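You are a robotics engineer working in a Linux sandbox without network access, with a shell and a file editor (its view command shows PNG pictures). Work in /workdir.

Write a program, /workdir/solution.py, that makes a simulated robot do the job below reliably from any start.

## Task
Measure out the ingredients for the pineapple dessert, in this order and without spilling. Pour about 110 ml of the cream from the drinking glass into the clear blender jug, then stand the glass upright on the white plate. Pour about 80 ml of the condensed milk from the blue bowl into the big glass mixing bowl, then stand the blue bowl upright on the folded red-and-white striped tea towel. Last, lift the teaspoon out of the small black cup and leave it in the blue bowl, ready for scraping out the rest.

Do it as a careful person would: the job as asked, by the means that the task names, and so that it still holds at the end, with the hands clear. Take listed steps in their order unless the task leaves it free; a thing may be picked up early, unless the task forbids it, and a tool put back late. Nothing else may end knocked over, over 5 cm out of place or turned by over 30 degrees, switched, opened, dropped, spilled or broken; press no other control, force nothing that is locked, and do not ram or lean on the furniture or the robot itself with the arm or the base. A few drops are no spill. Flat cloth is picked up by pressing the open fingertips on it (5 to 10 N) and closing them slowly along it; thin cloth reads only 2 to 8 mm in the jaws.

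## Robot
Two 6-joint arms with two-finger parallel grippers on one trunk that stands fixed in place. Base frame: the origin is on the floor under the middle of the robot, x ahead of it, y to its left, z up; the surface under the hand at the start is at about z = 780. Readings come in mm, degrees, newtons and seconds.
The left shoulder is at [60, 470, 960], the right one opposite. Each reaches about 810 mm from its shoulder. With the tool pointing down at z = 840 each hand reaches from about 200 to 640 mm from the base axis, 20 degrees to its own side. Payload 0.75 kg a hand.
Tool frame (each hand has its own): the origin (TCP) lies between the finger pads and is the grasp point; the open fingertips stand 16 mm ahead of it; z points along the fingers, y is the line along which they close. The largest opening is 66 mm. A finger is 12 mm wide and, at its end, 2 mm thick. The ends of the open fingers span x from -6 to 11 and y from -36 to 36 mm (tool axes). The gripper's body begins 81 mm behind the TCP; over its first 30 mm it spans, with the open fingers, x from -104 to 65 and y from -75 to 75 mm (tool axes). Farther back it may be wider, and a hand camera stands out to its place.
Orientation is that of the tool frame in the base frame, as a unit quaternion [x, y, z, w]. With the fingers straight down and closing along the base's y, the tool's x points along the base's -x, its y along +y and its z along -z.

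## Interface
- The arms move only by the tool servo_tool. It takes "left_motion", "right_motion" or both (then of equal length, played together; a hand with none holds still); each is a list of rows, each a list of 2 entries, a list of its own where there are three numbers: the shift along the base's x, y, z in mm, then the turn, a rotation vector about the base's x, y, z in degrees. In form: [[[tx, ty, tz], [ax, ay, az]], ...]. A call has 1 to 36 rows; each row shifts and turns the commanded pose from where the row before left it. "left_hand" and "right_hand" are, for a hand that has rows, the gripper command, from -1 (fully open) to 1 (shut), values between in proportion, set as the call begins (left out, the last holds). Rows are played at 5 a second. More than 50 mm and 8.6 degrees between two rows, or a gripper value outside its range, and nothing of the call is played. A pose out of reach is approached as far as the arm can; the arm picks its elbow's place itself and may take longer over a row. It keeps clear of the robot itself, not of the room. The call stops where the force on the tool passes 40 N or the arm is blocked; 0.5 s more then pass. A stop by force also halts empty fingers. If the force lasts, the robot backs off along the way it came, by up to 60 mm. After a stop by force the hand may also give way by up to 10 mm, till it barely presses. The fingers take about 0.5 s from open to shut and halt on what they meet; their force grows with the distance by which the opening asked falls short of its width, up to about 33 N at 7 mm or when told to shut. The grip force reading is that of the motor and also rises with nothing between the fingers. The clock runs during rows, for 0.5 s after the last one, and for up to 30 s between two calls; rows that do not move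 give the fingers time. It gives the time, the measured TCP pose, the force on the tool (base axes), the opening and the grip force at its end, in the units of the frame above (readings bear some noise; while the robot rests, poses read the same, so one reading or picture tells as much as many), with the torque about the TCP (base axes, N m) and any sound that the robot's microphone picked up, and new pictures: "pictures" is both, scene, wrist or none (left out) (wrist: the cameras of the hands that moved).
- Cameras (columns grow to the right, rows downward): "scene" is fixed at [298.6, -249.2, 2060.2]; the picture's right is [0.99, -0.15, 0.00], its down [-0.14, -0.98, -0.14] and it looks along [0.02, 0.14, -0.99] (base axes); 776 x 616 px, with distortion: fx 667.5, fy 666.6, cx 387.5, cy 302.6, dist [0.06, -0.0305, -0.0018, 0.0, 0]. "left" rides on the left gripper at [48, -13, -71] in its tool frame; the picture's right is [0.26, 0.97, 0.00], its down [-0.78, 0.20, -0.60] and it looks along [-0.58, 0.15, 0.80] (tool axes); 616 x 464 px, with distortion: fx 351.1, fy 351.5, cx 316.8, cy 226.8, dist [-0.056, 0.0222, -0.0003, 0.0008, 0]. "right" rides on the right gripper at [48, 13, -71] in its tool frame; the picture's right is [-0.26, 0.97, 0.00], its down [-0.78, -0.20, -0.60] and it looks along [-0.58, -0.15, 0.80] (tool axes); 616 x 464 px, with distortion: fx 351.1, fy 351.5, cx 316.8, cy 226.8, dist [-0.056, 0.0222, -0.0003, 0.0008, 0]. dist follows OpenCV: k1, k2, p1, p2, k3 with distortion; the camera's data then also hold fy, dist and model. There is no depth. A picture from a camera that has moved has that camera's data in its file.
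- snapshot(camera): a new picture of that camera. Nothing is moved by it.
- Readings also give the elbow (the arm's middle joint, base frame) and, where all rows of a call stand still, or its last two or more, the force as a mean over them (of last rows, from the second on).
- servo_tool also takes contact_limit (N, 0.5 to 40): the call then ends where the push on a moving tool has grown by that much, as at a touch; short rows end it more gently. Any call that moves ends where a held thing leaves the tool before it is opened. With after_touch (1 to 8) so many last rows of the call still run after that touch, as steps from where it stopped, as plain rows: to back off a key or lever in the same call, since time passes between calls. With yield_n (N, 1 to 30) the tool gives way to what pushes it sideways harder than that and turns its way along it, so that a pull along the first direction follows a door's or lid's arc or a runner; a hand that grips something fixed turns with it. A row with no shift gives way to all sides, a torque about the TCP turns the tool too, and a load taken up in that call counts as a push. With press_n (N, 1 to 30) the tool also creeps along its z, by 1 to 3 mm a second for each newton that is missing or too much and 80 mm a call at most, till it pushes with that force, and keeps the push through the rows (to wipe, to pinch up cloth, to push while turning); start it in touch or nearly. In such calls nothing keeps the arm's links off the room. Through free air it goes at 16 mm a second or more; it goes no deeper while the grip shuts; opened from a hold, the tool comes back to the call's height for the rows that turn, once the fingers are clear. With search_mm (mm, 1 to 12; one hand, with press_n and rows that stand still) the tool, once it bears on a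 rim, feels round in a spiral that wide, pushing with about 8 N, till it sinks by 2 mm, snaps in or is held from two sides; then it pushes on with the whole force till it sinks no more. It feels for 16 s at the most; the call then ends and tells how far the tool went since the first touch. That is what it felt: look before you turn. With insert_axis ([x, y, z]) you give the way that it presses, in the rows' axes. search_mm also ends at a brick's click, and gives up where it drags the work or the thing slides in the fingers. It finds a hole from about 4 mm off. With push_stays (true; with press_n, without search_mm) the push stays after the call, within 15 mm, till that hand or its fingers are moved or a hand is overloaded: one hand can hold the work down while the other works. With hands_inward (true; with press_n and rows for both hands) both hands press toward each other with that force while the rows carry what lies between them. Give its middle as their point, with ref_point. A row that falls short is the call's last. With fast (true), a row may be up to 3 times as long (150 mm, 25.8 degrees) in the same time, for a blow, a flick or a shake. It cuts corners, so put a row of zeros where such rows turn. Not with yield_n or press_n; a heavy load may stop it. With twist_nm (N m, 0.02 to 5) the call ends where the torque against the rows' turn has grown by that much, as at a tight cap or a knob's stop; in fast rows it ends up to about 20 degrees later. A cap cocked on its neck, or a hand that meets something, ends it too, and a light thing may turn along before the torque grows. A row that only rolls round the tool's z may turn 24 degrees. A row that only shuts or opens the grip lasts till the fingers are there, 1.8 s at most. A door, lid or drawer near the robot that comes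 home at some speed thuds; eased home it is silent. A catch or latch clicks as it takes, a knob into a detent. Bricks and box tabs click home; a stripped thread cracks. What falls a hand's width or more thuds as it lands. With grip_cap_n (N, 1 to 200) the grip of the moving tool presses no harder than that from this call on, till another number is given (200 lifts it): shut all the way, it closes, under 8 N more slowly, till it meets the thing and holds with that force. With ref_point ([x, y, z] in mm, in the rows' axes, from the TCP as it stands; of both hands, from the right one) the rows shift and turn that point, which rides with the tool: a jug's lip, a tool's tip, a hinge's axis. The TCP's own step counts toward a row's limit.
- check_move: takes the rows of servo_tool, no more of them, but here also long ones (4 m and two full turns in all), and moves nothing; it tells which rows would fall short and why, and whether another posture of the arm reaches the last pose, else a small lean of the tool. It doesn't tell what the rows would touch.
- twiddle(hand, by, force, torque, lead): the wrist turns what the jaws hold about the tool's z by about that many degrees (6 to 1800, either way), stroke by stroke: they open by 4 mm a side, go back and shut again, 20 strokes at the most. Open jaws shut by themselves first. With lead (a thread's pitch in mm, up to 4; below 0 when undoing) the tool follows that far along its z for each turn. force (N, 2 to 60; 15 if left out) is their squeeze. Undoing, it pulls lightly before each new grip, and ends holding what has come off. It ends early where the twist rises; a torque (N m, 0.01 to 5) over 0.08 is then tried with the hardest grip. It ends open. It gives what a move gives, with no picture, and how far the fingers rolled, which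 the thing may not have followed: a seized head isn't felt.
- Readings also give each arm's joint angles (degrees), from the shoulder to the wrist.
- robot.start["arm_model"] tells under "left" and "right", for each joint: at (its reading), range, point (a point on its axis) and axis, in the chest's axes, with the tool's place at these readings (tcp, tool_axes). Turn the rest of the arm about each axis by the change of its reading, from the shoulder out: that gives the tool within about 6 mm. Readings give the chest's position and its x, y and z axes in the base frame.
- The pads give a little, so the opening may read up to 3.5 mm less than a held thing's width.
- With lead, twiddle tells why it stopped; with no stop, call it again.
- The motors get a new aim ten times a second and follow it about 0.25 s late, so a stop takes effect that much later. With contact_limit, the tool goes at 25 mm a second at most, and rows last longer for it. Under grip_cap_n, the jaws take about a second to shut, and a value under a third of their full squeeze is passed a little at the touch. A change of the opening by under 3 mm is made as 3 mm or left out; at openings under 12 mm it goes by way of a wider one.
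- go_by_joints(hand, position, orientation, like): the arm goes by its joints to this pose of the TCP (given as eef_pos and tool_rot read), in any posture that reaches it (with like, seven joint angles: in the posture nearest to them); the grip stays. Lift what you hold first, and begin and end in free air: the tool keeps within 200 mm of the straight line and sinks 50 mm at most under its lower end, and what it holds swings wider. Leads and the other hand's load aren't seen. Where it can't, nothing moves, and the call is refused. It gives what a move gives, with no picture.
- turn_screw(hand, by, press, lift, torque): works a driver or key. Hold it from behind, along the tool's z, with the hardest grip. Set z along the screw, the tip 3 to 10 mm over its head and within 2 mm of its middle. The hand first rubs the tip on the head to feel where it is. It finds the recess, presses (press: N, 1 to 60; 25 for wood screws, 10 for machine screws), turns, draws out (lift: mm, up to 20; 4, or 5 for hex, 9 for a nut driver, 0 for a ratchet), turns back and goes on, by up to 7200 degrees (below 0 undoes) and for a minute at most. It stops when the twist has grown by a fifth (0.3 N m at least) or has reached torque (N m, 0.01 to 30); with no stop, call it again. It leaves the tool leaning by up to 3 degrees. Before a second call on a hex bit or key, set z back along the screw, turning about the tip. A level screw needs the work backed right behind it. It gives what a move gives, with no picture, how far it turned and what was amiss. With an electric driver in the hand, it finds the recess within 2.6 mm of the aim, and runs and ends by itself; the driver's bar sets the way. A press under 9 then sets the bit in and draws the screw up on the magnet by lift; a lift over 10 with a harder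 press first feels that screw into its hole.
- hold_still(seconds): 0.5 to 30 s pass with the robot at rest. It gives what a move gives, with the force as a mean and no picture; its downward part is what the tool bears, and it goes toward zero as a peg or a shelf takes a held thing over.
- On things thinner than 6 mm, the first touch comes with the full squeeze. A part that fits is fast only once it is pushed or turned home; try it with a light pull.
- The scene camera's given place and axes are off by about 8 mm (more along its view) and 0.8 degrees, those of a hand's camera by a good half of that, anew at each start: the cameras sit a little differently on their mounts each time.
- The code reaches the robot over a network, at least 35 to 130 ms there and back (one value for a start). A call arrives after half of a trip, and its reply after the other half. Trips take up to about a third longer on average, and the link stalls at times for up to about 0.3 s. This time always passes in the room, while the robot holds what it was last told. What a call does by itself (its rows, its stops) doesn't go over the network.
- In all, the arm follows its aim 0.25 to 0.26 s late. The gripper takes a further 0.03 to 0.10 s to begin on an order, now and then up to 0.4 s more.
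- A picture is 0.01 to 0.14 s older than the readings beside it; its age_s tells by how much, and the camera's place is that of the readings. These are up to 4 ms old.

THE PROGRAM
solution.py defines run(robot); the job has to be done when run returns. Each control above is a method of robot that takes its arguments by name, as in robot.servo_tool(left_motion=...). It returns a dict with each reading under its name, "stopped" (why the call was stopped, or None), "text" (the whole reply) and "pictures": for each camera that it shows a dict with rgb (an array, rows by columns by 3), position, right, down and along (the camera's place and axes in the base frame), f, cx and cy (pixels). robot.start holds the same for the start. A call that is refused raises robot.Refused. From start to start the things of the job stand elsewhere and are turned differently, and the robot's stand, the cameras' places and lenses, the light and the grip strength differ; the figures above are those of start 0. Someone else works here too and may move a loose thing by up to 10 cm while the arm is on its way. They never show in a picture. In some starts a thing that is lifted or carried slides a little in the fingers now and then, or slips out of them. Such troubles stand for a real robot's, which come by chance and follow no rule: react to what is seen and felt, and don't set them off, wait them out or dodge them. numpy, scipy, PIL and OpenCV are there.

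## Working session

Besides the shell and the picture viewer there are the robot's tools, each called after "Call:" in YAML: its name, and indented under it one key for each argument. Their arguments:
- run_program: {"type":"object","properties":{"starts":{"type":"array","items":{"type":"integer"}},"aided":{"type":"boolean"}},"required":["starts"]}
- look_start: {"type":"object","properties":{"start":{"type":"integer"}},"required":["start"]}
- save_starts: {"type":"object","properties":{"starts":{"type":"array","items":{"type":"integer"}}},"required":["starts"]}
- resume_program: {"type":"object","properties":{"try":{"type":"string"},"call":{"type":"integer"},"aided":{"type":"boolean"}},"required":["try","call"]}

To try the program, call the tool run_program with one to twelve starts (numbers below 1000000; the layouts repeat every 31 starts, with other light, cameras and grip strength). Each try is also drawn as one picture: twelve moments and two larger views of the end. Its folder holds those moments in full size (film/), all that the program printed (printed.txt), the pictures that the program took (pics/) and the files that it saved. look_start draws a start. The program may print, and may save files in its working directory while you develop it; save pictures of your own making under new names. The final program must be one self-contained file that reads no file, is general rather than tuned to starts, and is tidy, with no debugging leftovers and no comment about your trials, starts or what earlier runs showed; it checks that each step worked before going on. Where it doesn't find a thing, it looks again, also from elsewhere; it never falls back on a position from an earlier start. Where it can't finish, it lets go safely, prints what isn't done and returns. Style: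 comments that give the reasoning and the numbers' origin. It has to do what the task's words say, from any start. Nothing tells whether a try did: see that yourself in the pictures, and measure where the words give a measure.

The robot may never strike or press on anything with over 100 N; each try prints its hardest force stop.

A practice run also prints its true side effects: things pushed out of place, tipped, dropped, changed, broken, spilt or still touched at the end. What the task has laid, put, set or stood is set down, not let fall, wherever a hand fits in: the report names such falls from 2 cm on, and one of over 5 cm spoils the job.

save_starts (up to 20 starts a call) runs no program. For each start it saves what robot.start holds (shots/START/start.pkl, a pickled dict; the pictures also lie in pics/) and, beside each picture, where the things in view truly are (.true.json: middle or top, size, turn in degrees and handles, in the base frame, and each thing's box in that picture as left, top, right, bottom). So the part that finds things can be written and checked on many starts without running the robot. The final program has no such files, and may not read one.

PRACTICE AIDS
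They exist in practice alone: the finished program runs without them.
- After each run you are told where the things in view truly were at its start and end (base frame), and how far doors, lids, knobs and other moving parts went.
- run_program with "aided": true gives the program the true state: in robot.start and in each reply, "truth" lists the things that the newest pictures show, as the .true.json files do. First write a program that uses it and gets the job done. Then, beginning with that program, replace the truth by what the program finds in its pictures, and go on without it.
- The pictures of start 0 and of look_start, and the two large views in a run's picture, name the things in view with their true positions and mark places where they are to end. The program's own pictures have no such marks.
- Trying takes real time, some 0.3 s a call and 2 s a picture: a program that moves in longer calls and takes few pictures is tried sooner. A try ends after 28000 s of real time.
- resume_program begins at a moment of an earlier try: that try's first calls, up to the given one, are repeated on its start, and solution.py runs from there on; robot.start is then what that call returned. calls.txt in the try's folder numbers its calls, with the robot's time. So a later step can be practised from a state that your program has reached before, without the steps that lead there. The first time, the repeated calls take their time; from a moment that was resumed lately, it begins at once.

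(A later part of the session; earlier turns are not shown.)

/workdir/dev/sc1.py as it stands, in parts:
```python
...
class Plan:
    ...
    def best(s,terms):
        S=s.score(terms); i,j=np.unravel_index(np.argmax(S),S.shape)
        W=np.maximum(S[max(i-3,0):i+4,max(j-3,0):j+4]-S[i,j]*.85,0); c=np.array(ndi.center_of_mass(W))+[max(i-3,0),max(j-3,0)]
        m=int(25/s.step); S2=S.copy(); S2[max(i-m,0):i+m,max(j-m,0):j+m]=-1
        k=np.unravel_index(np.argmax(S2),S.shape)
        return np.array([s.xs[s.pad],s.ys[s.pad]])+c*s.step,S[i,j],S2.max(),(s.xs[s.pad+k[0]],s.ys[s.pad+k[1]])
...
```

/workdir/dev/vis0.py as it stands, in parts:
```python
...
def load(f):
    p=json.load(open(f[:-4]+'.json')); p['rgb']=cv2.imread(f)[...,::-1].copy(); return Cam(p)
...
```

View /workdir/dev/s.jpg

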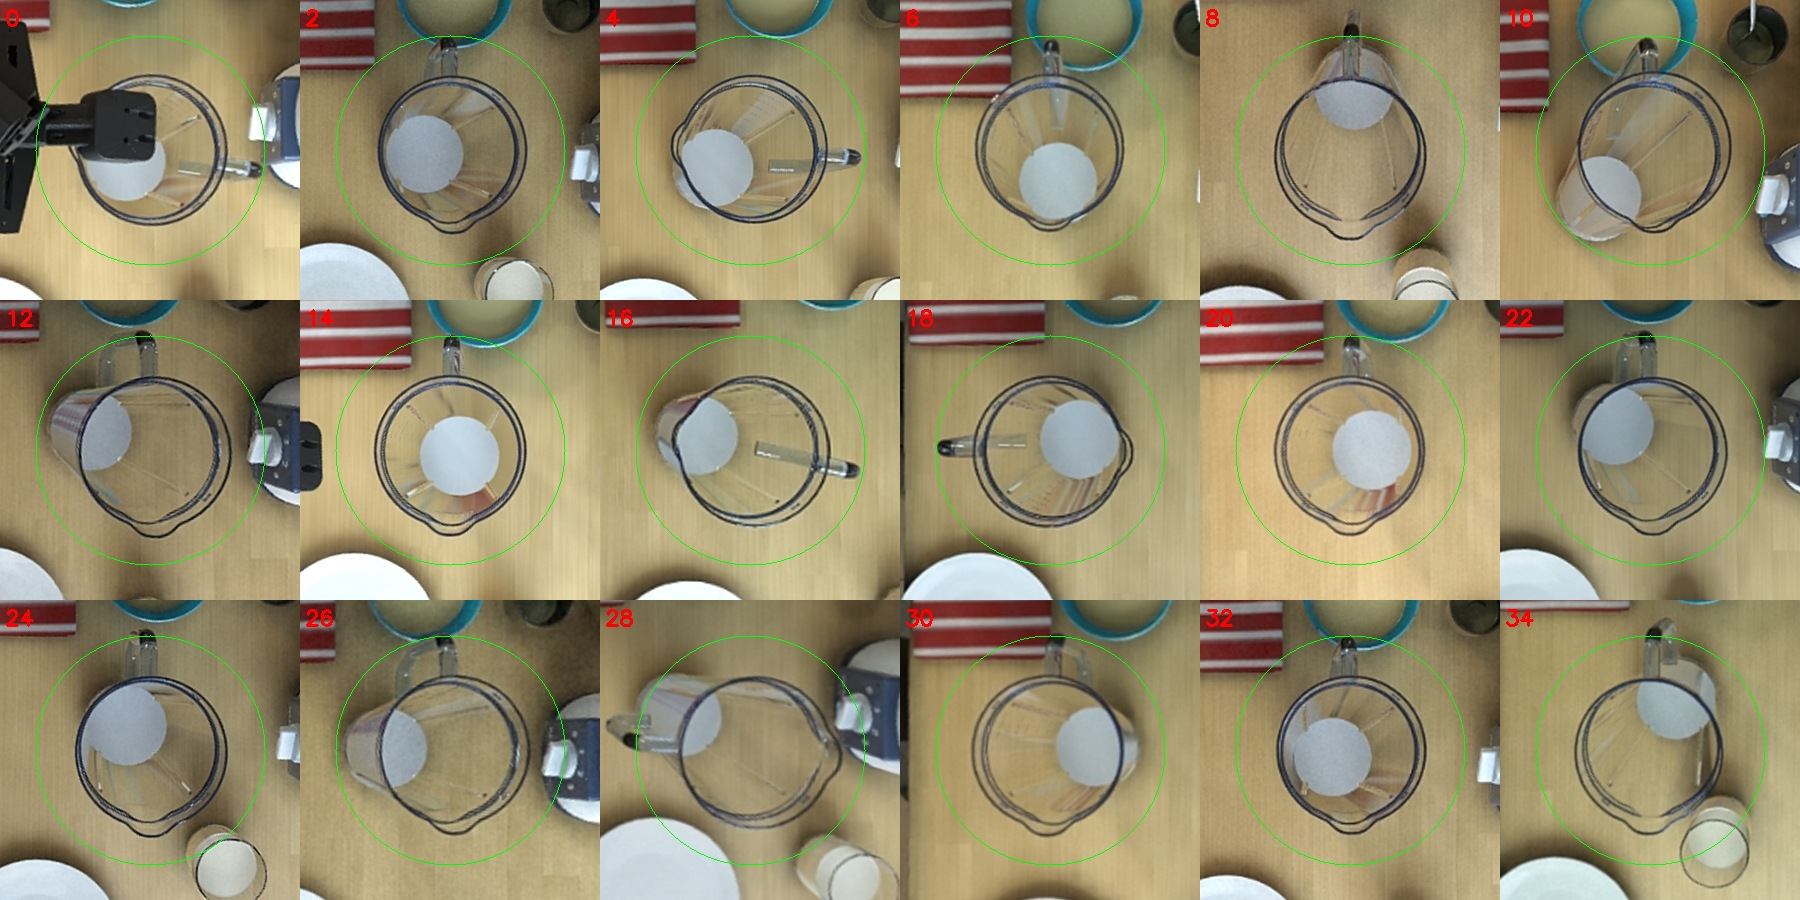

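View /workdir/dev/s2.jpg

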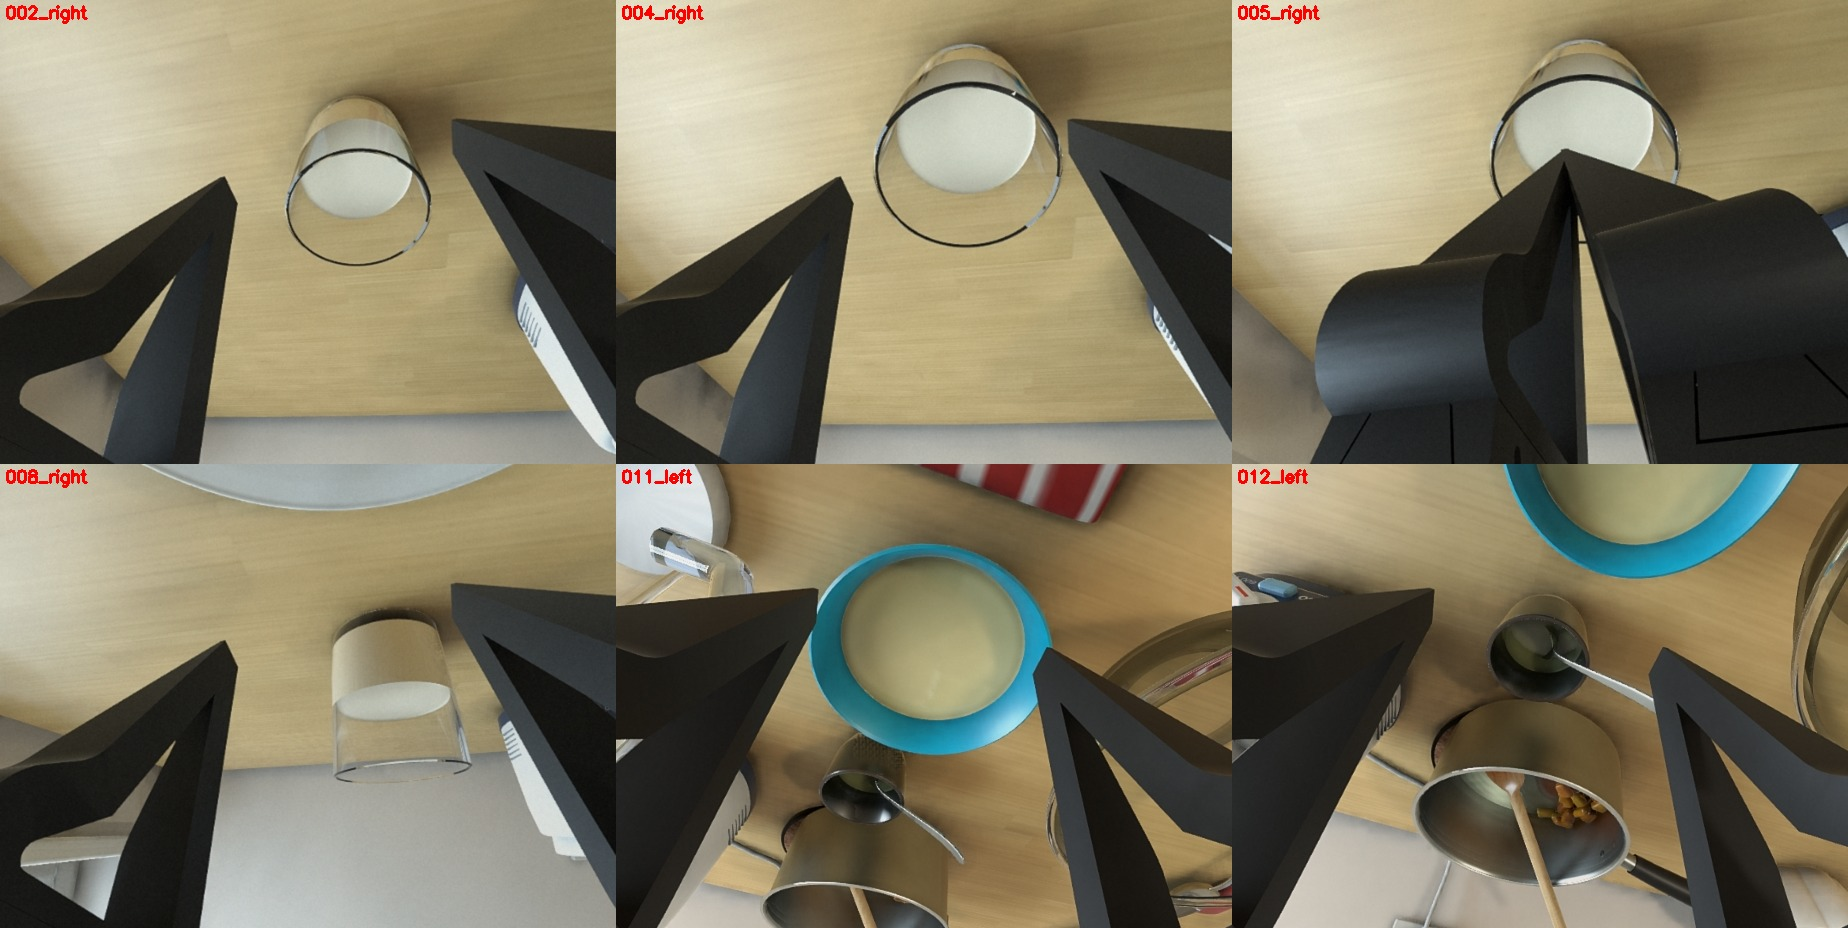

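```bash
cd /workdir/dev; cat > geo.py <<'E'
import numpy as np, cv2, json, pickle
from scipy.spatial.transform import Rotation
from numpy.linalg import inv, norm
np.set_printoptions(precision=1, suppress=True, linewidth=200)
X, Y, Z = np.eye(3)
TABLE = 780.0
def pose(p=(0, 0, 0), R=np.eye(3)):
    T = np.eye(4); T[:3, :3], T[:3, 3] = R, p
    return T
def shift(x, y, z): return pose((x, y, z))
def turn(axis, deg=1.0): return pose(R=Rotation.from_rotvec(np.multiply(axis, deg), degrees=True).as_matrix())
def rotvec(T): return Rotation.from_matrix(T[:3, :3]).as_rotvec(degrees=True)
def apply(T, P): return np.asarray(P, float) @ T[:3, :3].T + T[:3, 3]
UPPER, FORE, WRIST, CRANK = 305.9, 300.0, 200.0, 11.31
JOINT_LOW = np.array([-175, -104, 2, -175, -105, -175.0]); JOINT_HIGH = np.array([175, 70, 178, 175, 126, 175.0])
def shoulder(side): return np.array([60, 470 if side == 'left' else -470, 960.0])
def joints(side, T):
    w = T[:3, 3] - WRIST * T[:3, 2] - shoulder(side); d = norm(w)
    if not 150 < d < UPPER + FORE - 1: return None
    q1, rise = np.degrees([np.arctan2(w[1], w[0]), np.arcsin(w[2] / d)])
    a, b = np.degrees(np.arccos([(UPPER**2 + d*d - FORE**2) / (2*UPPER*d), (FORE**2 + d*d - UPPER**2) / (2*FORE*d)]))
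    q2 = 90 - rise - a - CRANK
    M = (turn(Z, q1) @ turn(Y, b - rise))[:3, :3].T @ np.column_stack([T[:3, 2], T[:3, 1], -T[:3, 0]])
    return np.array([q1, q2, 90 - q2 - rise + b, *Rotation.from_matrix(M).as_euler('XYX', degrees=True)])
def elbow(side,q): return shoulder(side)+(turn(Z,q[0])@turn(Y,q[1]+CRANK))[:3,2]*UPPER
def ease(side,T):
    q=joints(side,T)
    if q is None: return -99
    return min((q-JOINT_LOW).min(),(JOINT_HIGH-q).min(),q[2]-20,q[4]-15)
def balls(w):
    b=[(0,s*(w/2+y),z,r) for s in(1,-1) for y,z,r in((2,10,7),(7,-12,14),(16,-38,24),(18,-65,24))]
    b+=[(0,y,-103,30) for y in(-52,-25,0,25,52)]+[(-48,0,-108,30),(-82,0,-108,30),(48,0,-88,22),(0,0,-150,40),(0,0,-200,42)]
    return np.array(b,float)
def gap(P,r,obs):
    o=np.array(obs)[:,None]
    d=np.maximum(np.hypot(P[:,0]-o[...,0],P[:,1]-o[...,1])-o[...,2],0)
    h=np.maximum(np.maximum(P[:,2]-o[...,4],o[...,3]-P[:,2]),0)
    return (np.hypot(d,h)-r).min(1)
def room(side,T,w,obs):
    b=balls(w); P=apply(T,b[:,:3]); r=b[:,3]
    q=joints(side,T)
    if q is not None:
        e=elbow(side,q); P=np.vstack([P,P[-1]+np.outer([.25,.5,.75],e-P[-1])]); r=np.r_[r,45,45,45]
    return gap(P,r,obs)
def grip(radius,depth,sy,slant,flare=0):
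    return shift(-radius,0,0)@turn(Y,-flare)@shift(0,0,-depth)@pose(R=np.column_stack([np.cross(sy*X,-Z),sy*X,-Z]))@turn(Y,slant)
def layout(s):
    T={x['name']:x for x in json.load(open(f'/workdir/shots/{s}/pics/000_scene.true.json'))['things']}
    c=lambda k:np.array(T[k]['centre'][:2])
    a=np.radians(T['blender jug']['yaw']); u=np.array([np.cos(a),np.sin(a)]); j=c('blender jug')+20*u
    W=dict(glass=c('drinking glass'),jug=j,plate=c('side plate'),bowl=c('blue bowl'),mix=c('glass mixing bowl'),towel=c('folded tea towel'),cup=c('teaspoon')+[6,-29])
    O=dict(jug1=(*j,62,780,880),jug2=(*j,76,880,1001),spout=(*(j+70*u),17,950,1001),handle=(*(j-108*u),16,860,1001),handle2=(*(j-85*u),14,860,1001),
      mix=(*W['mix'],115,830,881),mix0=(*W['mix'],95,780,830),cup=(*W['cup'],35,780,836),spoon=(*(W['cup']+[-15,55]),25,830,890),plate=(*W['plate'],100,780,800),towel=(*W['towel'],110,780,800),
      table=(400,0,2000,0,780),stand=(-1820,0,2000,0,835),base=(695,-91,100,780,960),pan=(740,130,110,780,910))
    return W,O
E
cat > feas3.py <<'E'
from geo import *
import sys
for sy,slant in ((1,22),(1,30),(1,35),(1,40),(-1,30)):
    G=grip(64,14,sy,slant,20); res=[]
    for s in range(31):
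        W,O=layout(s); names=list(O); obs=list(O.values()); best=None
        for yaw in range(-120,121,5):
            V=shift(*W['bowl'],841)@turn(Z,yaw); Ts=[V@G,shift(0,0,60)@V@G,shift(0,0,130)@V@G]
            e=min(ease('left',T) for T in Ts)
            g=np.min([room('left',T,30,obs) for T in Ts],0)
            if e>8 and (best is None or g.min()>best[0]): best=(round(g.min()),yaw,round(e),names[g.argmin()])
        res.append(best)
    print(sy,slant,res)
E
python3 feas3.py
```

```text
1 22 [(21, -45, 30, 'towel'), (21, -45, 24, 'towel'), (21, -45, 24, 'towel'), (26, -55, 22, 'table'), (21, -45, 24, 'towel'), (21, -45, 30, 'towel'), (21, -45, 30, 'towel'), (26, -55, 16, 'table'), (21, -45, 30, 'towel'), (26, -55, 22, 'table'), (21, -45, 24, 'towel'), (25, -50, 20, 'towel'), (21, -45, 24, 'towel'), (21, -45, 24, 'towel'), (25, -50, 26, 'towel'), (21, -45, 24, 'towel'), (21, -45, 25, 'towel'), (26, -55, 16, 'table'), (26, -55, 16, 'table'), (21, -45, 24, 'towel'), (25, -50, 20, 'towel'), (21, -45, 24, 'towel'), (26, -55, 16, 'mix'), (21, -45, 24, 'towel'), (21, -45, 24, 'towel'), (25, -50, 20, 'towel'), (26, -55, 16, 'table'), (26, -55, 16, 'table'), (21, -45, 24, 'towel'), (26, -55, 16, 'table'), (26, -55, 16, 'table')]
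1 30 [(20, -45, 34, 'towel'), (20, -45, 31, 'towel'), (20, -45, 31, 'towel'), (27, -60, 23, 'table'), (20, -45, 31, 'towel'), (20, -45, 34, 'towel'), (20, -45, 34, 'towel'), (27, -65, 13, 'table'), (20, -45, 34, 'towel'), (27, -60, 23, 'table'), (20, -45, 31, 'towel'), (26, -55, 22, 'mix'), (23, -50, 26, 'mix'), (20, -45, 31, 'towel'), (27, -55, 28, 'towel'), (22, -50, 26, 'mix'), (20, -45, 31, 'towel'), (27, -70, 9, 'table'), (27, -70, 9, 'table'), (20, -45, 31, 'towel'), (27, -55, 22, 'towel'), (20, -45, 31, 'towel'), (27, -55, 22, 'towel'), (20, -45, 31, 'towel'), (20, -45, 31, 'towel'), (27, -55, 22, 'towel'), (27, -70, 9, 'table'), (27, -60, 18, 'table'), (20, -45, 31, 'towel'), (27, -70, 9, 'table'), (27, -70, 9, 'table')]
1 35 [(21, -50, 34, 'mix'), (21, -50, 31, 'mix'), (21, -50, 31, 'mix'), (27, -60, 27, 'table'), (21, -50, 31, 'mix'), (21, -50, 34, 'mix'), (21, -50, 34, 'mix'), (27, -60, 22, 'table'), (21, -50, 34, 'mix'), (27, -60, 27, 'table'), (21, -50, 31, 'mix'), (24, -55, 27, 'towel'), (22, -50, 31, 'towel'), (21, -50, 31, 'mix'), (24, -55, 32, 'towel'), (22, -50, 31, 'towel'), (21, -50, 30, 'mix'), (27, -60, 22, 'table'), (27, -60, 22, 'table'), (21, -50, 31, 'mix'), (24, -55, 27, 'towel'), (21, -50, 31, 'mix'), (25, -60, 22, 'mix'), (21, -50, 31, 'mix'), (21, -50, 31, 'mix'), (24, -55, 27, 'towel'), (27, -60, 22, 'table'), (27, -60, 22, 'table'), (21, -50, 31, 'mix'), (27, -60, 22, 'table'), (27, -60, 22, 'table')]
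1 40 [(21, -50, 32, 'towel'), (21, -50, 36, 'towel'), (21, -50, 36, 'towel'), (26, -65, 27, 'towel'), (21, -50, 36, 'towel'), (21, -50, 32, 'towel'), (21, -50, 32, 'towel'), (26, -65, 22, 'towel'), (21, -50, 32, 'towel'), (26, -65, 27, 'towel'), (21, -50, 36, 'towel'), (24, -60, 27, 'mix'), (22, -55, 31, 'towel'), (21, -50, 36, 'towel'), (25, -60, 31, 'towel'), (21, -50, 36, 'towel'), (21, -50, 34, 'towel'), (26, -65, 22, 'towel'), (26, -65, 22, 'towel'), (21, -50, 36, 'towel'), (25, -60, 27, 'towel'), (21, -50, 36, 'towel'), (25, -60, 27, 'towel'), (21, -50, 36, 'towel'), (21, -50, 36, 'towel'), (25, -60, 27, 'mix'), (26, -65, 22, 'towel'), (26, -65, 22, 'towel'), (21, -50, 36, 'towel'), (26, -65, 22, 'towel'), (26, -65, 22, 'towel')]
-1 30 [(27, 65, 21, 'table'), (11, 40, 12, 'handle'), (11, 40, 12, 'handle'), (11, 40, 13, 'handle'), (22, 60, 31, 'jug2'), (26, 60, 24, 'towel'), (11, 40, 13, 'handle'), (11, 40, 12, 'handle'), (11, 40, 13, 'handle'), (11, 40, 13, 'handle'), (11, 40, 12, 'handle'), (11, 40, 12, 'handle'), (15, -75, 26, 'mix'), (22, 55, 26, 'towel'), (27, -70, 24, 'spoon'), (11, 40, 12, 'handle'), (22, 55, 20, 'towel'), (26, 60, 31, 'towel'), (22, 55, 26, 'towel'), (26, 65, 29, 'jug2'), (11, 40, 12, 'handle'), (11, 40, 12, 'handle'), (11, 40, 12, 'handle'), (11, 40, 12, 'handle'), (11, 40, 12, 'handle'), (27, 65, 29, 'table'), (11, 40, 12, 'handle'), (22, 55, 26, 'towel'), (27, 65, 29, 'table'), (22, 60, 31, 'jug2'), (11, 40, 12, 'handle')]
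```

```bash
cd /workdir/dev; cat > feas4.py <<'E'
from geo import *
import sys
def pick(side,G,xy,z,obs,names,ups=(0,60,130)):
    best=None
    for yaw in range(-180,180,5):
        V=shift(*xy,z)@turn(Z,yaw); Ts=[shift(0,0,h)@V@G for h in ups]
        e=min(ease(side,T) for T in Ts)
        if e<5: continue
        g=np.min([room(side,T,30,obs) for T in Ts],0)
        sc=min(g.min(),40)+min(e,30)*.7
        if best is None or sc>best[0]: best=(round(sc),round(g.min()),yaw,round(e),names[g.argmin()])
    return best and best[1:]
def pour(side,G,xy,top,r,rb,H,tilts):
    out=[]
    for yaw in range(-180,180,10):
        Ts=[]
        for t in tilts:
            a=np.radians(t); drop=max(0,H*np.cos(a)-(r-rb)*np.sin(a))
            Ts.append(shift(*xy,top+drop+35)@turn(Z,yaw)@turn(Y,t)@shift(-r,0,0)@G)
        e=min(ease(side,T) for T in Ts)
        if e>5: out.append((round(e),yaw))
    return (max(out),min(o[1] for o in out),max(o[1] for o in out)) if out else None
G=grip(64,14,1,35,20)
for s in (0,1,3,7,12,17,22):
    W,O=layout(s); O.pop('towel')
    print(s,'place',pick('left',G,W['towel'],860,list(O.values()),list(O)),'pour',pour('left',G,W['mix'],881,65,45,61,(0,20,45)))
for sy,slant in ((-1,35),(-1,30),(1,35)):
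  G=grip(38.2,11,sy,slant,2); print(sy,slant)
  for s in range(31):
    W,O=layout(s); O['bowl']=(*W['bowl'],67,780,841)
    a=pick('right',G,W['glass'],872,list(O.values()),list(O),(0,60,130,250)); O.pop('plate')
    print('  ',s,a,pour('right',G,W['jug'],1001,38,34,92,(0,30,55,80)),pick('right',G,W['plate'],881,list(O.values()),list(O),(0,60,130,240)))
E
python3 feas4.py | awk 'NR<=39 || NR%3==0'
```

```text
0 place (21, -70, 30, 'stand') pour ((28, -50), -170, -10)
1 place (21, -65, 30, 'stand') pour ((30, -40), -170, 0)
3 place (21, -70, 30, 'stand') pour ((28, -40), -170, -10)
7 place (34, -180, 39, 'mix') pour ((29, -40), -150, -10)
12 place (22, 155, 30, 'handle') pour ((34, -170), -180, 170)
17 place (38, -170, 32, 'mix') pour ((27, -40), -160, 0)
22 place (21, -65, 30, 'stand') pour ((31, -40), -180, 0)
-1 35
   0 (65, 140, 29, 'table') ((14, 160), 80, 160) (74, 150, 31, 'table')
   1 (40, 40, 37, 'spout') ((12, 160), 110, 170) (74, -180, 36, 'table')
   2 (65, 155, 30, 'table') ((12, 160), 110, 170) (74, -180, 34, 'table')
   3 (65, 160, 32, 'table') ((16, 160), 90, 170) (74, 145, 30, 'table')
   4 (42, 55, 33, 'jug2') ((15, 170), 100, 170) (74, -180, 35, 'table')
   5 (41, 55, 29, 'jug2') ((18, 160), 90, 170) (74, 20, 31, 'table')
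   6 (65, 155, 32, 'table') ((16, 160), 90, 170) (74, 145, 31, 'table')
   7 (44, 65, 27, 'spout') ((12, 160), 110, 170) (74, -180, 37, 'table')
   8 (42, 40, 34, 'spout') ((16, 160), 90, 170) (74, 135, 29, 'table')
   9 (41, 20, 30, 'spout') ((16, 160), 90, 170) (74, 155, 31, 'table')
   10 (65, 45, 31, 'table') ((12, 160), 110, 170) (74, 25, 30, 'table')
   11 (65, 25, 32, 'table') ((12, 160), 110, 170) (74, -180, 29, 'table')
   12 (42, 35, 34, 'spout') ((12, 160), 110, 170) (74, -180, 36, 'table')
   13 (65, 60, 29, 'table') ((19, 120), -180, 170) (74, 25, 31, 'table')
   14 (49, 35, 36, 'spout') ((16, 160), 90, 170) (74, -180, 34, 'table')
   15 (64, 25, 30, 'spout') ((12, 160), 110, 170) (74, 150, 30, 'table')
   16 (65, 55, 30, 'table') ((17, 170), -180, 170) (74, -180, 31, 'table')
   17 (53, 20, 31, 'plate') ((15, 170), 90, 170) (68, 35, 30, 'stand')
   18 (65, 20, 32, 'table') ((15, 170), 110, 170) (74, -180, 36, 'table')
   19 (65, 25, 31, 'table') ((18, 110), -180, 170) (74, -180, 32, 'table')
   20 (65, 30, 32, 'table') ((12, 160), 110, 170) (74, 155, 31, 'table')
   21 (42, 40, 30, 'spout') ((12, 160), 110, 170) (74, -180, 32, 'table')
   22 (48, 30, 32, 'spout') ((12, 160), 110, 170) (74, -180, 36, 'table')
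   23 (65, 160, 32, 'table') ((12, 160), 110, 170) (74, -180, 34, 'table')
   24 (65, 155, 28, 'table') ((12, 160), 110, 170) (74, -180, 35, 'table')
   25 (65, 25, 30, 'table') ((19, 110), -180, 170) (74, -180, 32, 'table')
   26 (65, 20, 30, 'table') ((12, 160), 110, 170) (74, -180, 35, 'table')
   27 (65, 150, 27, 'table') ((16, 170), -180, 170) (74, -180, 33, 'table')
   28 (49, 60, 30, 'jug2') ((14, 160), 100, 170) (74, -180, 34, 'table')
   29 (50, 30, 31, 'jug2') ((15, 170), 110, 170) (74, -180, 30, 'table')
   30 (65, 30, 30, 'table') ((12, 160), 110, 170) (74, -180, 32, 'table')
   1 (43, 40, 35, 'spout') ((10, 160), 120, 160) (74, -180, 34, 'table')
   4 (54, 60, 31, 'jug2') ((20, 170), -180, 170) (74, -180, 35, 'table')
   7 (47, 65, 29, 'spout') ((10, 160), 120, 160) (74, -180, 36, 'table')
   10 (65, 55, 31, 'table') ((10, 160), 120, 160) (74, 25, 31, 'table')
   13 (65, 65, 27, 'table') ((20, -180), -180, 120) (74, 25, 31, 'table')
   16 (65, 65, 26, 'table') ((16, 170), -180, 170) (74, -180, 30, 'table')
   19 (65, 25, 30, 'table') ((16, 110), -180, 170) (74, -180, 32, 'table')
   22 (52, 30, 31, 'spout') ((10, 160), 120, 160) (74, -180, 35, 'table')
   25 (65, 30, 32, 'table') ((17, 110), -180, 170) (74, -180, 32, 'table')
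   28 (63, 65, 25, 'jug2') ((12, 160), 110, 160) (74, -180, 32, 'table')
1 35
   2 (65, -5, 33, 'table') ((17, -70), -70, -20) (46, -120, 34, 'jug2')
   5 (65, -20, 33, 'table') ((17, -80), -90, -10) (67, -155, 31, 'jug2')
   8 (65, -15, 32, 'table') ((15, -80), -80, -10) (74, -155, 30, 'table')
   11 (58, -140, 32, 'spout') ((17, -70), -70, -20) (74, -140, 30, 'table')
   14 (51, -15, 30, 'plate') ((15, -80), -80, -10) (40, -135, 30, 'jug2')
   17 (61, -145, 32, 'jug2') ((15, -20), -80, 0) (74, -145, 31, 'jug2')
   20 (62, -120, 32, 'spout') ((17, -70), -70, -20) (74, -140, 31, 'table')
   23 (62, -5, 32, 'plate') ((17, -70), -70, -20) (54, -125, 31, 'jug2')
   26 (65, -145, 31, 'table') ((17, -70), -70, -20) (66, -130, 32, 'stand')
   29 (40, -125, 30, 'jug2') ((16, -70), -80, -10) (74, -145, 30, 'table')
```

```bash
cd /workdir/dev; cat > feas5.py <<'E'
from geo import *
def P(G,xy,top,r,rb,H,yaw,t,m=35):
    a=np.radians(t); drop=max(0,H*np.cos(a)-(r-rb)*np.sin(a))
    return shift(*xy,top+drop+m)@turn(Z,yaw)@turn(Y,t)@shift(-r,0,0)@G
for sy,yaws in((-1,range(60,200,20)),(1,range(-100,30,20))):
  G=grip(38.2,11,sy,35,2)
  for yaw in yaws:
    print(sy,yaw,'pick',joints('right',shift(530,-310,872)@turn(Z,yaw)@G),'pour',*[joints('right',P(G,(430,-80),1001,38,34,92,yaw,t)) for t in(0,50,80)],'place',joints('right',shift(300,-350,881)@turn(Z,yaw)@G))
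G=grip(64,14,1,35,20)
for yaw in range(-120,20,20):
    print(yaw,'pick',joints('left',shift(460,110,841)@turn(Z,yaw)@G),'pour',*[joints('left',P(G,(460,310),881,65,45,61,yaw,t)) for t in(0,25,45)],'place',joints('left',shift(290,100,860)@turn(Z,yaw)@G))
E
python3 feas5.py | sed 's/\.[0-9]//g; s/  */ /g'
```

```text
-1 60 pick [ 27 21. 109 -48 38 -85] pour [ 58 17 62 -35 95 -95] None None place [ 49 -12 153 -53 44 -58]
-1 80 pick [ 21 18 113 -45 22 -109] pour [ 53 10 73. -30 79 -114] None None place [ 39 -18 158 -61 28 -77]
-1 100 pick [ 14 18 112 -5 13 -169] pour [ 46 7 76 -20 67 -139] [ 60 31. 46 -58 102 -159] [ 65 45 38 -81 110 -175] place [ 23. -20 160. -45 8 -123]
-1 120 pick [ 9 21 107 37 21 128] pour [ 40 9 73 -4 61 -168] [ 58 19 64 -55. 81. -165] [ 65 28 68 -80 88 -165] place [ 8 -16 156 63 15 101]
-1 140 pick [ 5 26 99 44 37 104] pour [ 34 16 64 11 66 164. ] [ 54 12 75 -48 59 -178] [ 63 16 87 -85 66 -161] place [ 1 -9 150 61 30 79]
-1 160 pick [ 4 33 87 41 53 91] pour [ 32. 27 46 22 78 143] [ 48 9 79 -32 41 156] [ 58 8. 100 -95 42 -156] place [ -0 -2 142. 53 43 68]
-1 180 pick [ 5. 40 73 37 69 80] pour None [ 42. 10. 78 1 34 115] [ 49 3 106 -123 16 -135] place [ 1 4. 133 45 53 60]
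1 -100 pick [ 31 26 100 -44 35 -106] pour None [ 54 12 74 -23 39 -88] [ 49 3 106. -151 11 55] place [ 53 -4 144 -56 39 -72. ]
1 -80 pick [ 27 21 108 -35 20 -132] pour [ 61 42. 20 -28. 94 -137. ] [ 48 9 79 11 35 -131] [ 40. 4 104 108 25 148] place [ 50 -12. 152 -63 25 -84]
1 -60 pick [ 21 18 113 13. 13 159] pour [ 60 22 54 -19 73 -149] [ 42 9 78 39 47 -167] [ 32 10 96 91 51. 158] place [ 40 -18 158 -53 9 -120. ]
1 -40 pick [ 15 18 113 46 24 105] pour [ 56 13 68 -6. 63 -173. ] [ 37. 14 72 51 67 173] [ 28 20 81 83 74 162] place [ 24 -20 160. 60. 14 98]
1 -20 pick [ 9 21 108 48 40 83] pour [ 50 8 75 10 62 158. ] [ 33 23 59 56 88 162] [ 27 33 60 79 96 167] place [ 9 -16 157 59 34 69]
1 0 pick [ 6 26 99 43. 56 69] pour [ 43 7 76 24 70 130] [ 32 36 36. 60 111 159] None place [ 1 -10 150 49 48 53]
1 20 pick [ 4 32 88 36 71 58] pour [ 37 12 70 32 84 107] None None place [ -0 -3. 142 39 59 42]
-120 pick [ -29 29 105 -63. 18 -129] pour [ 7 12. 102 -44 55. -125] [ -2 1 106 -18 40 -139] [ -14. -4 111 18 32 -168] place [ -48 9 134 -129 6 -76]
-100 pick [-36 25 113 7 2. 140] pour [ 6 -0 119 -43 38 -140] [ -7 -6 116. 4 35 -178] [-21 -6 114 39 45 155] place [-59 8 137. 99 15 28]
-80 pick [-44 24 114 74 18 51. ] pour [ -0 -12 131 -25. 23 -177] [-16 -11 121 27 43 139] [-28 -4 112 44 63 131] place [-70 11. 132 73 32 29]
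-60 pick [-52 27 108 62 37. 41] pour [-16 -19 138 29 26 104] [-27 -12. 121 37 59 108] [-34. -0 107 42 80 113] place [-77 16 123 56 49 24]
-40 pick [-57 33 97 50 55. 33] pour [-35 -17 136 46 48 60] [-36 -7 116 36 76 84] [-37. 6 99 36 96 97] place [-80. 23 110 43 64 17]
-20 pick [-59 41 80 40 73 26] pour [-47 -7 127. 43 68 37. ] [-41 1 106 30 90 65] [-37 13 88 27 109 82] place [-79 31 96. 32 78 10. ]
0 pick [-59. 52 59 32 92 18] pour [-51 4 112 35 83 21] [-42 10 94 22 102 48] [-36 21 77 17 120 65. ] place [-76 40. 80 23 92 0]
```

```bash
cd /workdir/dev; cat > feas6.py <<'E'
from geo import *
def P(G,xy,top,r,rb,H,yaw,t,psi,m=32):
    a=np.radians(t); drop=max(0,H*np.cos(a)-(r-rb)*np.sin(a))
    return shift(*xy,top+drop+m)@turn(Z,yaw+psi)@turn(Y,t)@shift(-r,0,0)@turn(Z,-psi)@G
jugs=[(430,-40),(479,-166),(460,-186),(343,-130),(400,-100),(480,-60),(520,0)]
print(sorted(set(tuple(layout(s)[0]['jug'].round()) for s in range(31))))
for sy,slant in((-1,35),(-1,28),(-1,42),(1,35),(1,42),(1,-30),(-1,-30)):
  G=turn(Y,-7)@grip(38.2,11,sy,slant,2)
  for psis in ((0,),(-15,15),(-30,30),(-45,45)):
    out=[]
    for j in jugs:
        best=(-99,)
        for psi in psis:
          for yaw in range(-180,180,5):
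            Ts=[P(G,j,1001,38,34,92,yaw,t,psi) for t in(0,25,50,65,78)]
            e=min(ease('right',T) for T in Ts)
            if e>best[0]:
                q=np.array([joints('right',T) for T in Ts])
                if np.abs(np.diff(q,axis=0)).max()<70: best=(round(e),yaw,psi)
        out.append(best)
    print(sy,slant,out)
E
python3 feas6.py | sed 's/np.float64//g'
```

```text
[((303.0), (-99.0)), ((341.0), (-136.0)), ((349.0), (-126.0)), ((367.0), (-105.0)), ((380.0), (-120.0)), ((386.0), (-97.0)), ((390.0), (-105.0)), ((416.0), (-92.0)), ((416.0), (-89.0)), ((430.0), (-130.0)), ((430.0), (-80.0)), ((434.0), (-105.0)), ((438.0), (-144.0)), ((459.0), (-183.0))]
-1 35 [(6, 120, 0), (13, 100, 0), (17, 95, 0), (22, 110, 0), (15, 110, 0), (3, 120, 0), (-99,)]
-1 35 [(25, 105, 15), (32, 90, 15), (33, 90, 15), (31, 105, 15), (31, 100, 15), (23, 105, 15), (-99,)]
-1 35 [(38, 100, 30), (38, 85, 30), (37, 85, 30), (35, 100, 30), (36, 100, 30), (37, 95, 30), (-99,)]
-1 35 [(43, 95, 45), (41, 85, 45), (41, 85, 45), (41, 100, 45), (42, 95, 45), (38, 90, 45), (-99,)]
-1 28 [(1, 125, 0), (9, 105, 0), (13, 100, 0), (18, 110, 0), (11, 110, 0), (-99,), (-99,)]
-1 28 [(20, 110, 15), (27, 90, 15), (27, 90, 15), (26, 105, 15), (25, 100, 15), (16, 105, 15), (-99,)]
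-1 28 [(33, 100, 30), (34, 85, 30), (34, 85, 30), (32, 100, 30), (32, 95, 30), (27, 95, 30), (-99,)]
-1 28 [(37, 90, 45), (38, 80, 45), (38, 80, 45), (35, 95, 45), (38, 95, 45), (28, 85, 45), (-99,)]
-1 42 [(11, 120, 0), (17, 100, 0), (20, 100, 0), (25, 105, 0), (19, 105, 0), (8, 115, 0), (-99,)]
-1 42 [(31, 105, 15), (36, 90, 15), (35, 90, 15), (35, 105, 15), (37, 100, 15), (29, 105, 15), (12, 115, 15)]
-1 42 [(41, 100, 30), (40, 85, 30), (38, 85, 30), (38, 100, 30), (39, 95, 30), (40, 95, 30), (17, 100, 30)]
-1 42 [(44, 95, 45), (41, 80, 45), (39, 80, 45), (40, -175, 45), (40, 95, 45), (42, 95, 45), (9, 95, 45)]
1 35 [(6, -20, 0), (13, -30, 0), (17, -25, 0), (22, -10, 0), (15, -15, 0), (3, -30, 0), (-99,)]
1 35 [(26, -10, -15), (32, -20, -15), (32, -20, -15), (32, -5, -15), (31, -5, -15), (23, -15, -15), (-99,)]
1 35 [(40, 0, -30), (39, -15, -30), (38, -15, -30), (35, 0, -30), (37, -5, -30), (36, -5, -30), (-99,)]
1 35 [(42, 5, -45), (42, -10, -45), (40, -15, -45), (40, 0, -45), (42, 0, -45), (38, 0, -45), (-99,)]
1 42 [(11, -20, 0), (17, -25, 0), (20, -25, 0), (25, -5, 0), (19, -15, 0), (8, -25, 0), (-99,)]
1 42 [(32, -10, -15), (36, -20, -15), (35, -20, -15), (35, -5, -15), (36, -5, -15), (29, -15, -15), (12, -20, -15)]
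1 42 [(42, 0, -30), (39, -10, -30), (38, -15, -30), (37, 0, -30), (39, 0, -30), (40, -5, -30), (17, -10, -30)]
1 42 [(44, 5, -45), (42, -10, -45), (40, -10, -45), (41, -85, -45), (40, 0, -45), (43, -5, -45), (9, -5, -45)]
1 -30 [(28, 130, 0), (46, 125, 0), (52, 125, 0), (50, 140, 0), (50, 135, 0), (17, 125, 0), (-99,)]
1 -30 [(36, 120, 15), (50, 110, 15), (49, 110, 15), (49, 155, -15), (49, 125, 15), (28, 115, 15), (-99,)]
1 -30 [(41, 105, 30), (48, 100, 30), (47, 100, 30), (45, 115, 30), (48, 110, 30), (33, 100, 30), (-99,)]
1 -30 [(39, 95, 45), (47, 90, 45), (46, 90, 45), (45, 105, 45), (47, 100, 45), (31, 85, 45), (-99,)]
-1 -30 [(28, -30, 0), (47, -50, 0), (52, -55, 0), (51, -40, 0), (50, -45, 0), (17, -35, 0), (-99,)]
-1 -30 [(36, -20, -15), (50, -40, -15), (49, -40, -15), (50, -55, 15), (49, -30, -15), (27, -25, -15), (-99,)]
-1 -30 [(40, -5, -30), (48, -25, -30), (46, -30, -30), (45, -15, -30), (49, -15, -30), (32, -10, -30), (-99,)]
-1 -30 [(39, 5, -45), (46, -20, -45), (45, -20, -45), (45, -5, -45), (46, -5, -45), (31, 5, -45), (-99,)]
```

```bash
cd /workdir/dev; cat > eye.py <<'E'
from geo import *
import copy
from scipy.optimize import least_squares
from scipy import ndimage
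MOUNTS = {'left': pose((48.1, -12.7, -71.3), Rotation.from_matrix([[.256, -.7757, -.5768], [.9667, .2056, .1525], [0, -.5966, .8025]]).as_matrix()),
          'right': pose((47.9, 12.6, -71.8), Rotation.from_matrix([[-.2556, -.7757, -.5771], [.9668, -.205, -.1527], [0, -.5969, .8023]]).as_matrix())}
class Camera:
    def __init__(self, picture):
        self.rgb = picture['rgb'].astype(np.float32)
        axes = np.column_stack([picture[k] for k in ('right', 'down', 'along')])
        self.T = pose(picture['position'], Rotation.from_matrix(axes).as_matrix())
        self.f = np.array([picture['f'], picture.get('fy', picture['f'])])
        self.centre = np.array([picture['cx'], picture['cy']])
        self.dist = picture.get('dist', np.zeros(5))
    def placed(self, T):
        other = copy.copy(self); other.T = T
        return other
    def project(self, P):
        c = (P - self.T[:3, 3]) @ self.T[:3, :3]
        x, y = (np.clip(c[..., i] / np.maximum(c[..., 2], 1), -2, 2) for i in (0, 1))
        k1, k2, p1, p2, k3 = self.dist
        r2 = x*x + y*y; g = 1 + r2 * (k1 + r2 * (k2 + r2 * k3))
        return np.stack([x*g + 2*p1*x*y + p2*(r2 + 2*x*x), y*g + p1*(r2 + 2*y*y) + 2*p2*x*y], -1) * self.f + self.centre
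    def colours(self, uv):
        """uv: rows x columns x 2"""
        return cv2.remap(self.rgb, uv.astype(np.float32), None, cv2.INTER_LINEAR, borderValue=(np.nan,) * 3)
    def across(self, P, ahead):
        """picture points of the curve points P and unit normals; ahead: next points along the curve"""
        uv = self.project(P); d = self.project(ahead) - uv
        return uv, np.stack([d[..., 1], -d[..., 0]], -1) / (norm(d, axis=-1, keepdims=True) + 1e-9)
def find_edges(cam, uv, normals, span, mix, ridge=None):
    t = np.arange(-span - 14, span + 14.01, .25)
    profile = cam.colours(uv[:, None] + normals[:, None] * t[:, None]) @ np.array(mix, np.float32)
    if ridge is None:
        response = -4 * ndimage.gaussian_filter1d(profile, 4, order=1, truncate=3)
    else:
        response = 4*ridge * ndimage.gaussian_filter1d(profile, 4*ridge, order=2, truncate=3)*2
    response = np.nan_to_num(response, nan=-1e3)
    inner = np.flatnonzero(np.abs(t) <= span)
    j = inner[response[:, inner].argmax(1)]; i = np.arange(len(uv))
    a, b, c = response[i, j - 1], response[i, j], response[i, j + 1]
    peak = (b > a) & (b >= c) & (np.minimum(a, c) > -999)
    at = t[j] + .25 * np.where(peak, .5 * (a - c) / np.minimum(a - 2*b + c, -1e-6), 0)
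    return uv + normals * at[:, None], np.where(peak, b, 0)
FINGER = np.array([[14.0, 12.5, -11.6], [8.6, .2, 15.8], [-1.4, -.2, 14.9], [-14.6, 3.4, -21.6]])
def finger_edges(width):
    P, Q = [], []
    for side in (1, -1):
        corners = ((FINGER + [0, width / 2, 0]) * [1, side, 1])[::side]
        for a, b, n in zip(corners, corners[1:], (14, 4, 14)):
            P.append(a + np.outer((np.arange(n) + 1) / (n + 1), b - a)); Q.append(P[-1] + .01 * (b - a))
    return np.vstack(P), np.vstack(Q)
def fit_mount(side, shots):
    nominal = MOUNTS[side]
    place = lambda x: pose(x[:3]) @ nominal @ turn(x[3:])
    grid = np.stack(np.meshgrid(*[np.arange(-12, 12.1)] * 3), -1).reshape(-1, 1, 3)
    score = 0
    for cam, width in shots:
        P, Q = finger_edges(width)
        uv, n = cam.placed(nominal).across(P - grid, Q - grid)
        light = [np.log(cam.colours(uv + s * n).sum(-1) + 30) for s in (-3, 3)]
        score = score + np.nan_to_num(np.clip(light[0] - light[1], -.6, .6)).mean(1)
    x = np.r_[grid[score.argmax(), 0], 0, 0, 0]
    for span in (5, 2):
        seen = []
        for cam, width in shots:
            P, Q = finger_edges(width)
            uv, n = cam.placed(place(x)).across(P, Q)
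            found, strength = find_edges(cam, uv, n, span, (1/3, 1/3, 1/3))
            seen.append((cam, P, found, n * (strength > 2)[:, None]))
        misfit = lambda x: np.concatenate([((cam.placed(place(x)).project(P) - found) * n).sum(1) / .3 for cam, P, found, n in seen] + [x / [5, 5, 5, .4, .4, .4]])
        r = least_squares(misfit, x, loss='soft_l1'); x = r.x
    return place(x), x, score.max()/len(shots), np.median(np.abs(r.fun))*.3
def draw(cam,curves,sc=1):
    im=cv2.resize(np.nan_to_num(cam.rgb,nan=255).astype(np.uint8),None,fx=sc,fy=sc,interpolation=cv2.INTER_CUBIC)
    cols=[(255,0,0),(0,255,0),(255,0,255),(255,255,0),(0,0,255)]
    for i,c in enumerate(curves):
        uv=cam.project(c) if c.shape[-1]==3 else c
        for u,v in uv:
            if np.isfinite(u) and abs(u)<5000 and abs(v)<5000: cv2.circle(im,(int(round((u+.5)*sc-.5)),int(round((v+.5)*sc-.5))),1,cols[i%5],-1)
    return im
def sheet(f,ims,n,sc=1):
    ims=[cv2.resize(i,None,fx=sc,fy=sc,interpolation=cv2.INTER_AREA) if sc!=1 else i for i in ims]
    while len(ims)%n: ims.append(ims[0]*0)
    cv2.imwrite(f,np.vstack([np.hstack(ims[i:i+n]) for i in range(0,len(ims),n)])[...,::-1],[cv2.IMWRITE_JPEG_QUALITY,92])
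def loadpic(f):
    p=json.load(open(f[:-4]+'.json')); p['rgb']=cv2.imread(f)[...,::-1].copy(); return Camera(p)
E
cat > t1.py <<'E'
from eye import *
np.set_printoptions(precision=2)
import time
xs=[]
for s in range(40):
    d=pickle.load(open(f'../shots/{s}/start.pkl','rb'))
    for side in ('left','right'):
        t0=time.time(); M,x,sc,res=fit_mount(side,[(Camera(d['pictures'][side]),d[side+'_width'])]); xs.append([*x,sc,res])
        if s==1: print(side,x,time.time()-t0)
xs=np.array(xs); print(xs.mean(0),xs.std(0),xs.min(0),xs.max(0),sep='\n')
E
python3 t1.py
```

```text
left [ 0.09 -0.3  -3.36  0.08  0.56 -0.32] 0.15136408805847168
right [ 1.99 -5.33 -5.07 -0.39 -0.41  0.18] 0.16016912460327148
[-0.17 -0.48  0.43  0.01  0.07  0.03  0.56  0.1 ]
[3.78 2.96 4.71 0.27 0.39 0.32 0.02 0.02]
[-8.82 -9.41 -8.71 -0.63 -0.66 -1.08  0.45  0.07]
[ 8.94  5.34 10.2   0.66  1.42  0.77  0.6   0.19]
```

```bash
cd /workdir/dev; cat > t2.py <<'E'
from eye import *
np.set_printoptions(precision=1)
d=pickle.load(open(f'../shots/1/start.pkl','rb'))
Ms={side:fit_mount(side,[(Camera(d['pictures'][side]),d[side+'_width'])])[0] for side in('left','right')}
L5=pickle.load(open('../runs/005_start1/log.pkl','rb')); L9=pickle.load(open('../runs/009_start1/log.pkl','rb'))
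cams=[(loadpic('../runs/004_start1/pics/005_right.png').placed(Ms['right']),0),(loadpic('../runs/004_start1/pics/002_right.png').placed(Ms['right']),66)]
cams+=[(Camera(L5[i]['pictures']['right']).placed(Ms['right']),L5[i]['right_width']) for i in(7,8)]
cams+=[(Camera(L9[i]['pictures']['left']).placed(Ms['left']),L9[i]['left_width']) for i in(7,11)]
def mask(cam,w,x):
    xc,zc,rho,y0,y1=x; m=np.zeros(cam.rgb.shape[:2],np.uint8); a=np.linspace(0,6.283,24)
    base=np.array([[xc+rho*np.cos(t),y,zc+rho*np.sin(t)] for t in a for y in(y0,y1)])
    wedge=np.vstack([FINGER,FINGER[1]+1.5*(FINGER[0]-FINGER[1]),[[-14,0,-45],[14,0,-45]]])
    for s in(1,-1):
        for P in(base,wedge):
            uv=cam.project((P+[0,w/2,0])*[1,s,1]); uv=np.vstack([uv,uv+[0,500]]) if P is base else uv
            cv2.fillConvexPoly(m,cv2.convexHull((uv*8).astype(np.int32)),1,shift=3)
    return m
def dark(c):
    r,g,b=np.moveaxis(c.rgb,-1,0); return cv2.morphologyEx(((r<95)&(np.abs(r-b)<25)&(r-g<15)).astype(np.uint8),cv2.MORPH_OPEN,np.ones((11,11)))
D=[dark(c) for c,w in cams]
from scipy.optimize import minimize
f=lambda x:sum((mask(c,w,x)!=d)[:380].sum() for (c,w),d in zip(cams[:4],D))
r=minimize(f,[0,-30,17,8,38],method='Nelder-Mead',options=dict(initial_simplex=np.vstack([np.zeros(5),np.eye(5)*4])+[0,-30,17,8,38],maxfev=500)); print(r.x,r.fun)
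ims=[]
for c,w in cams:
    im=draw(c,[]); cs,_=cv2.findContours(mask(c,w,r.x),cv2.RETR_LIST,cv2.CHAIN_APPROX_NONE); cv2.drawContours(im,cs,-1,(255,0,0),1); ims.append(im)
sheet('s.jpg',ims,3)
E
python3 t2.py
```

```text
[ -2.4 -51.5  27.6   9.6  27.2] 33118.0
```

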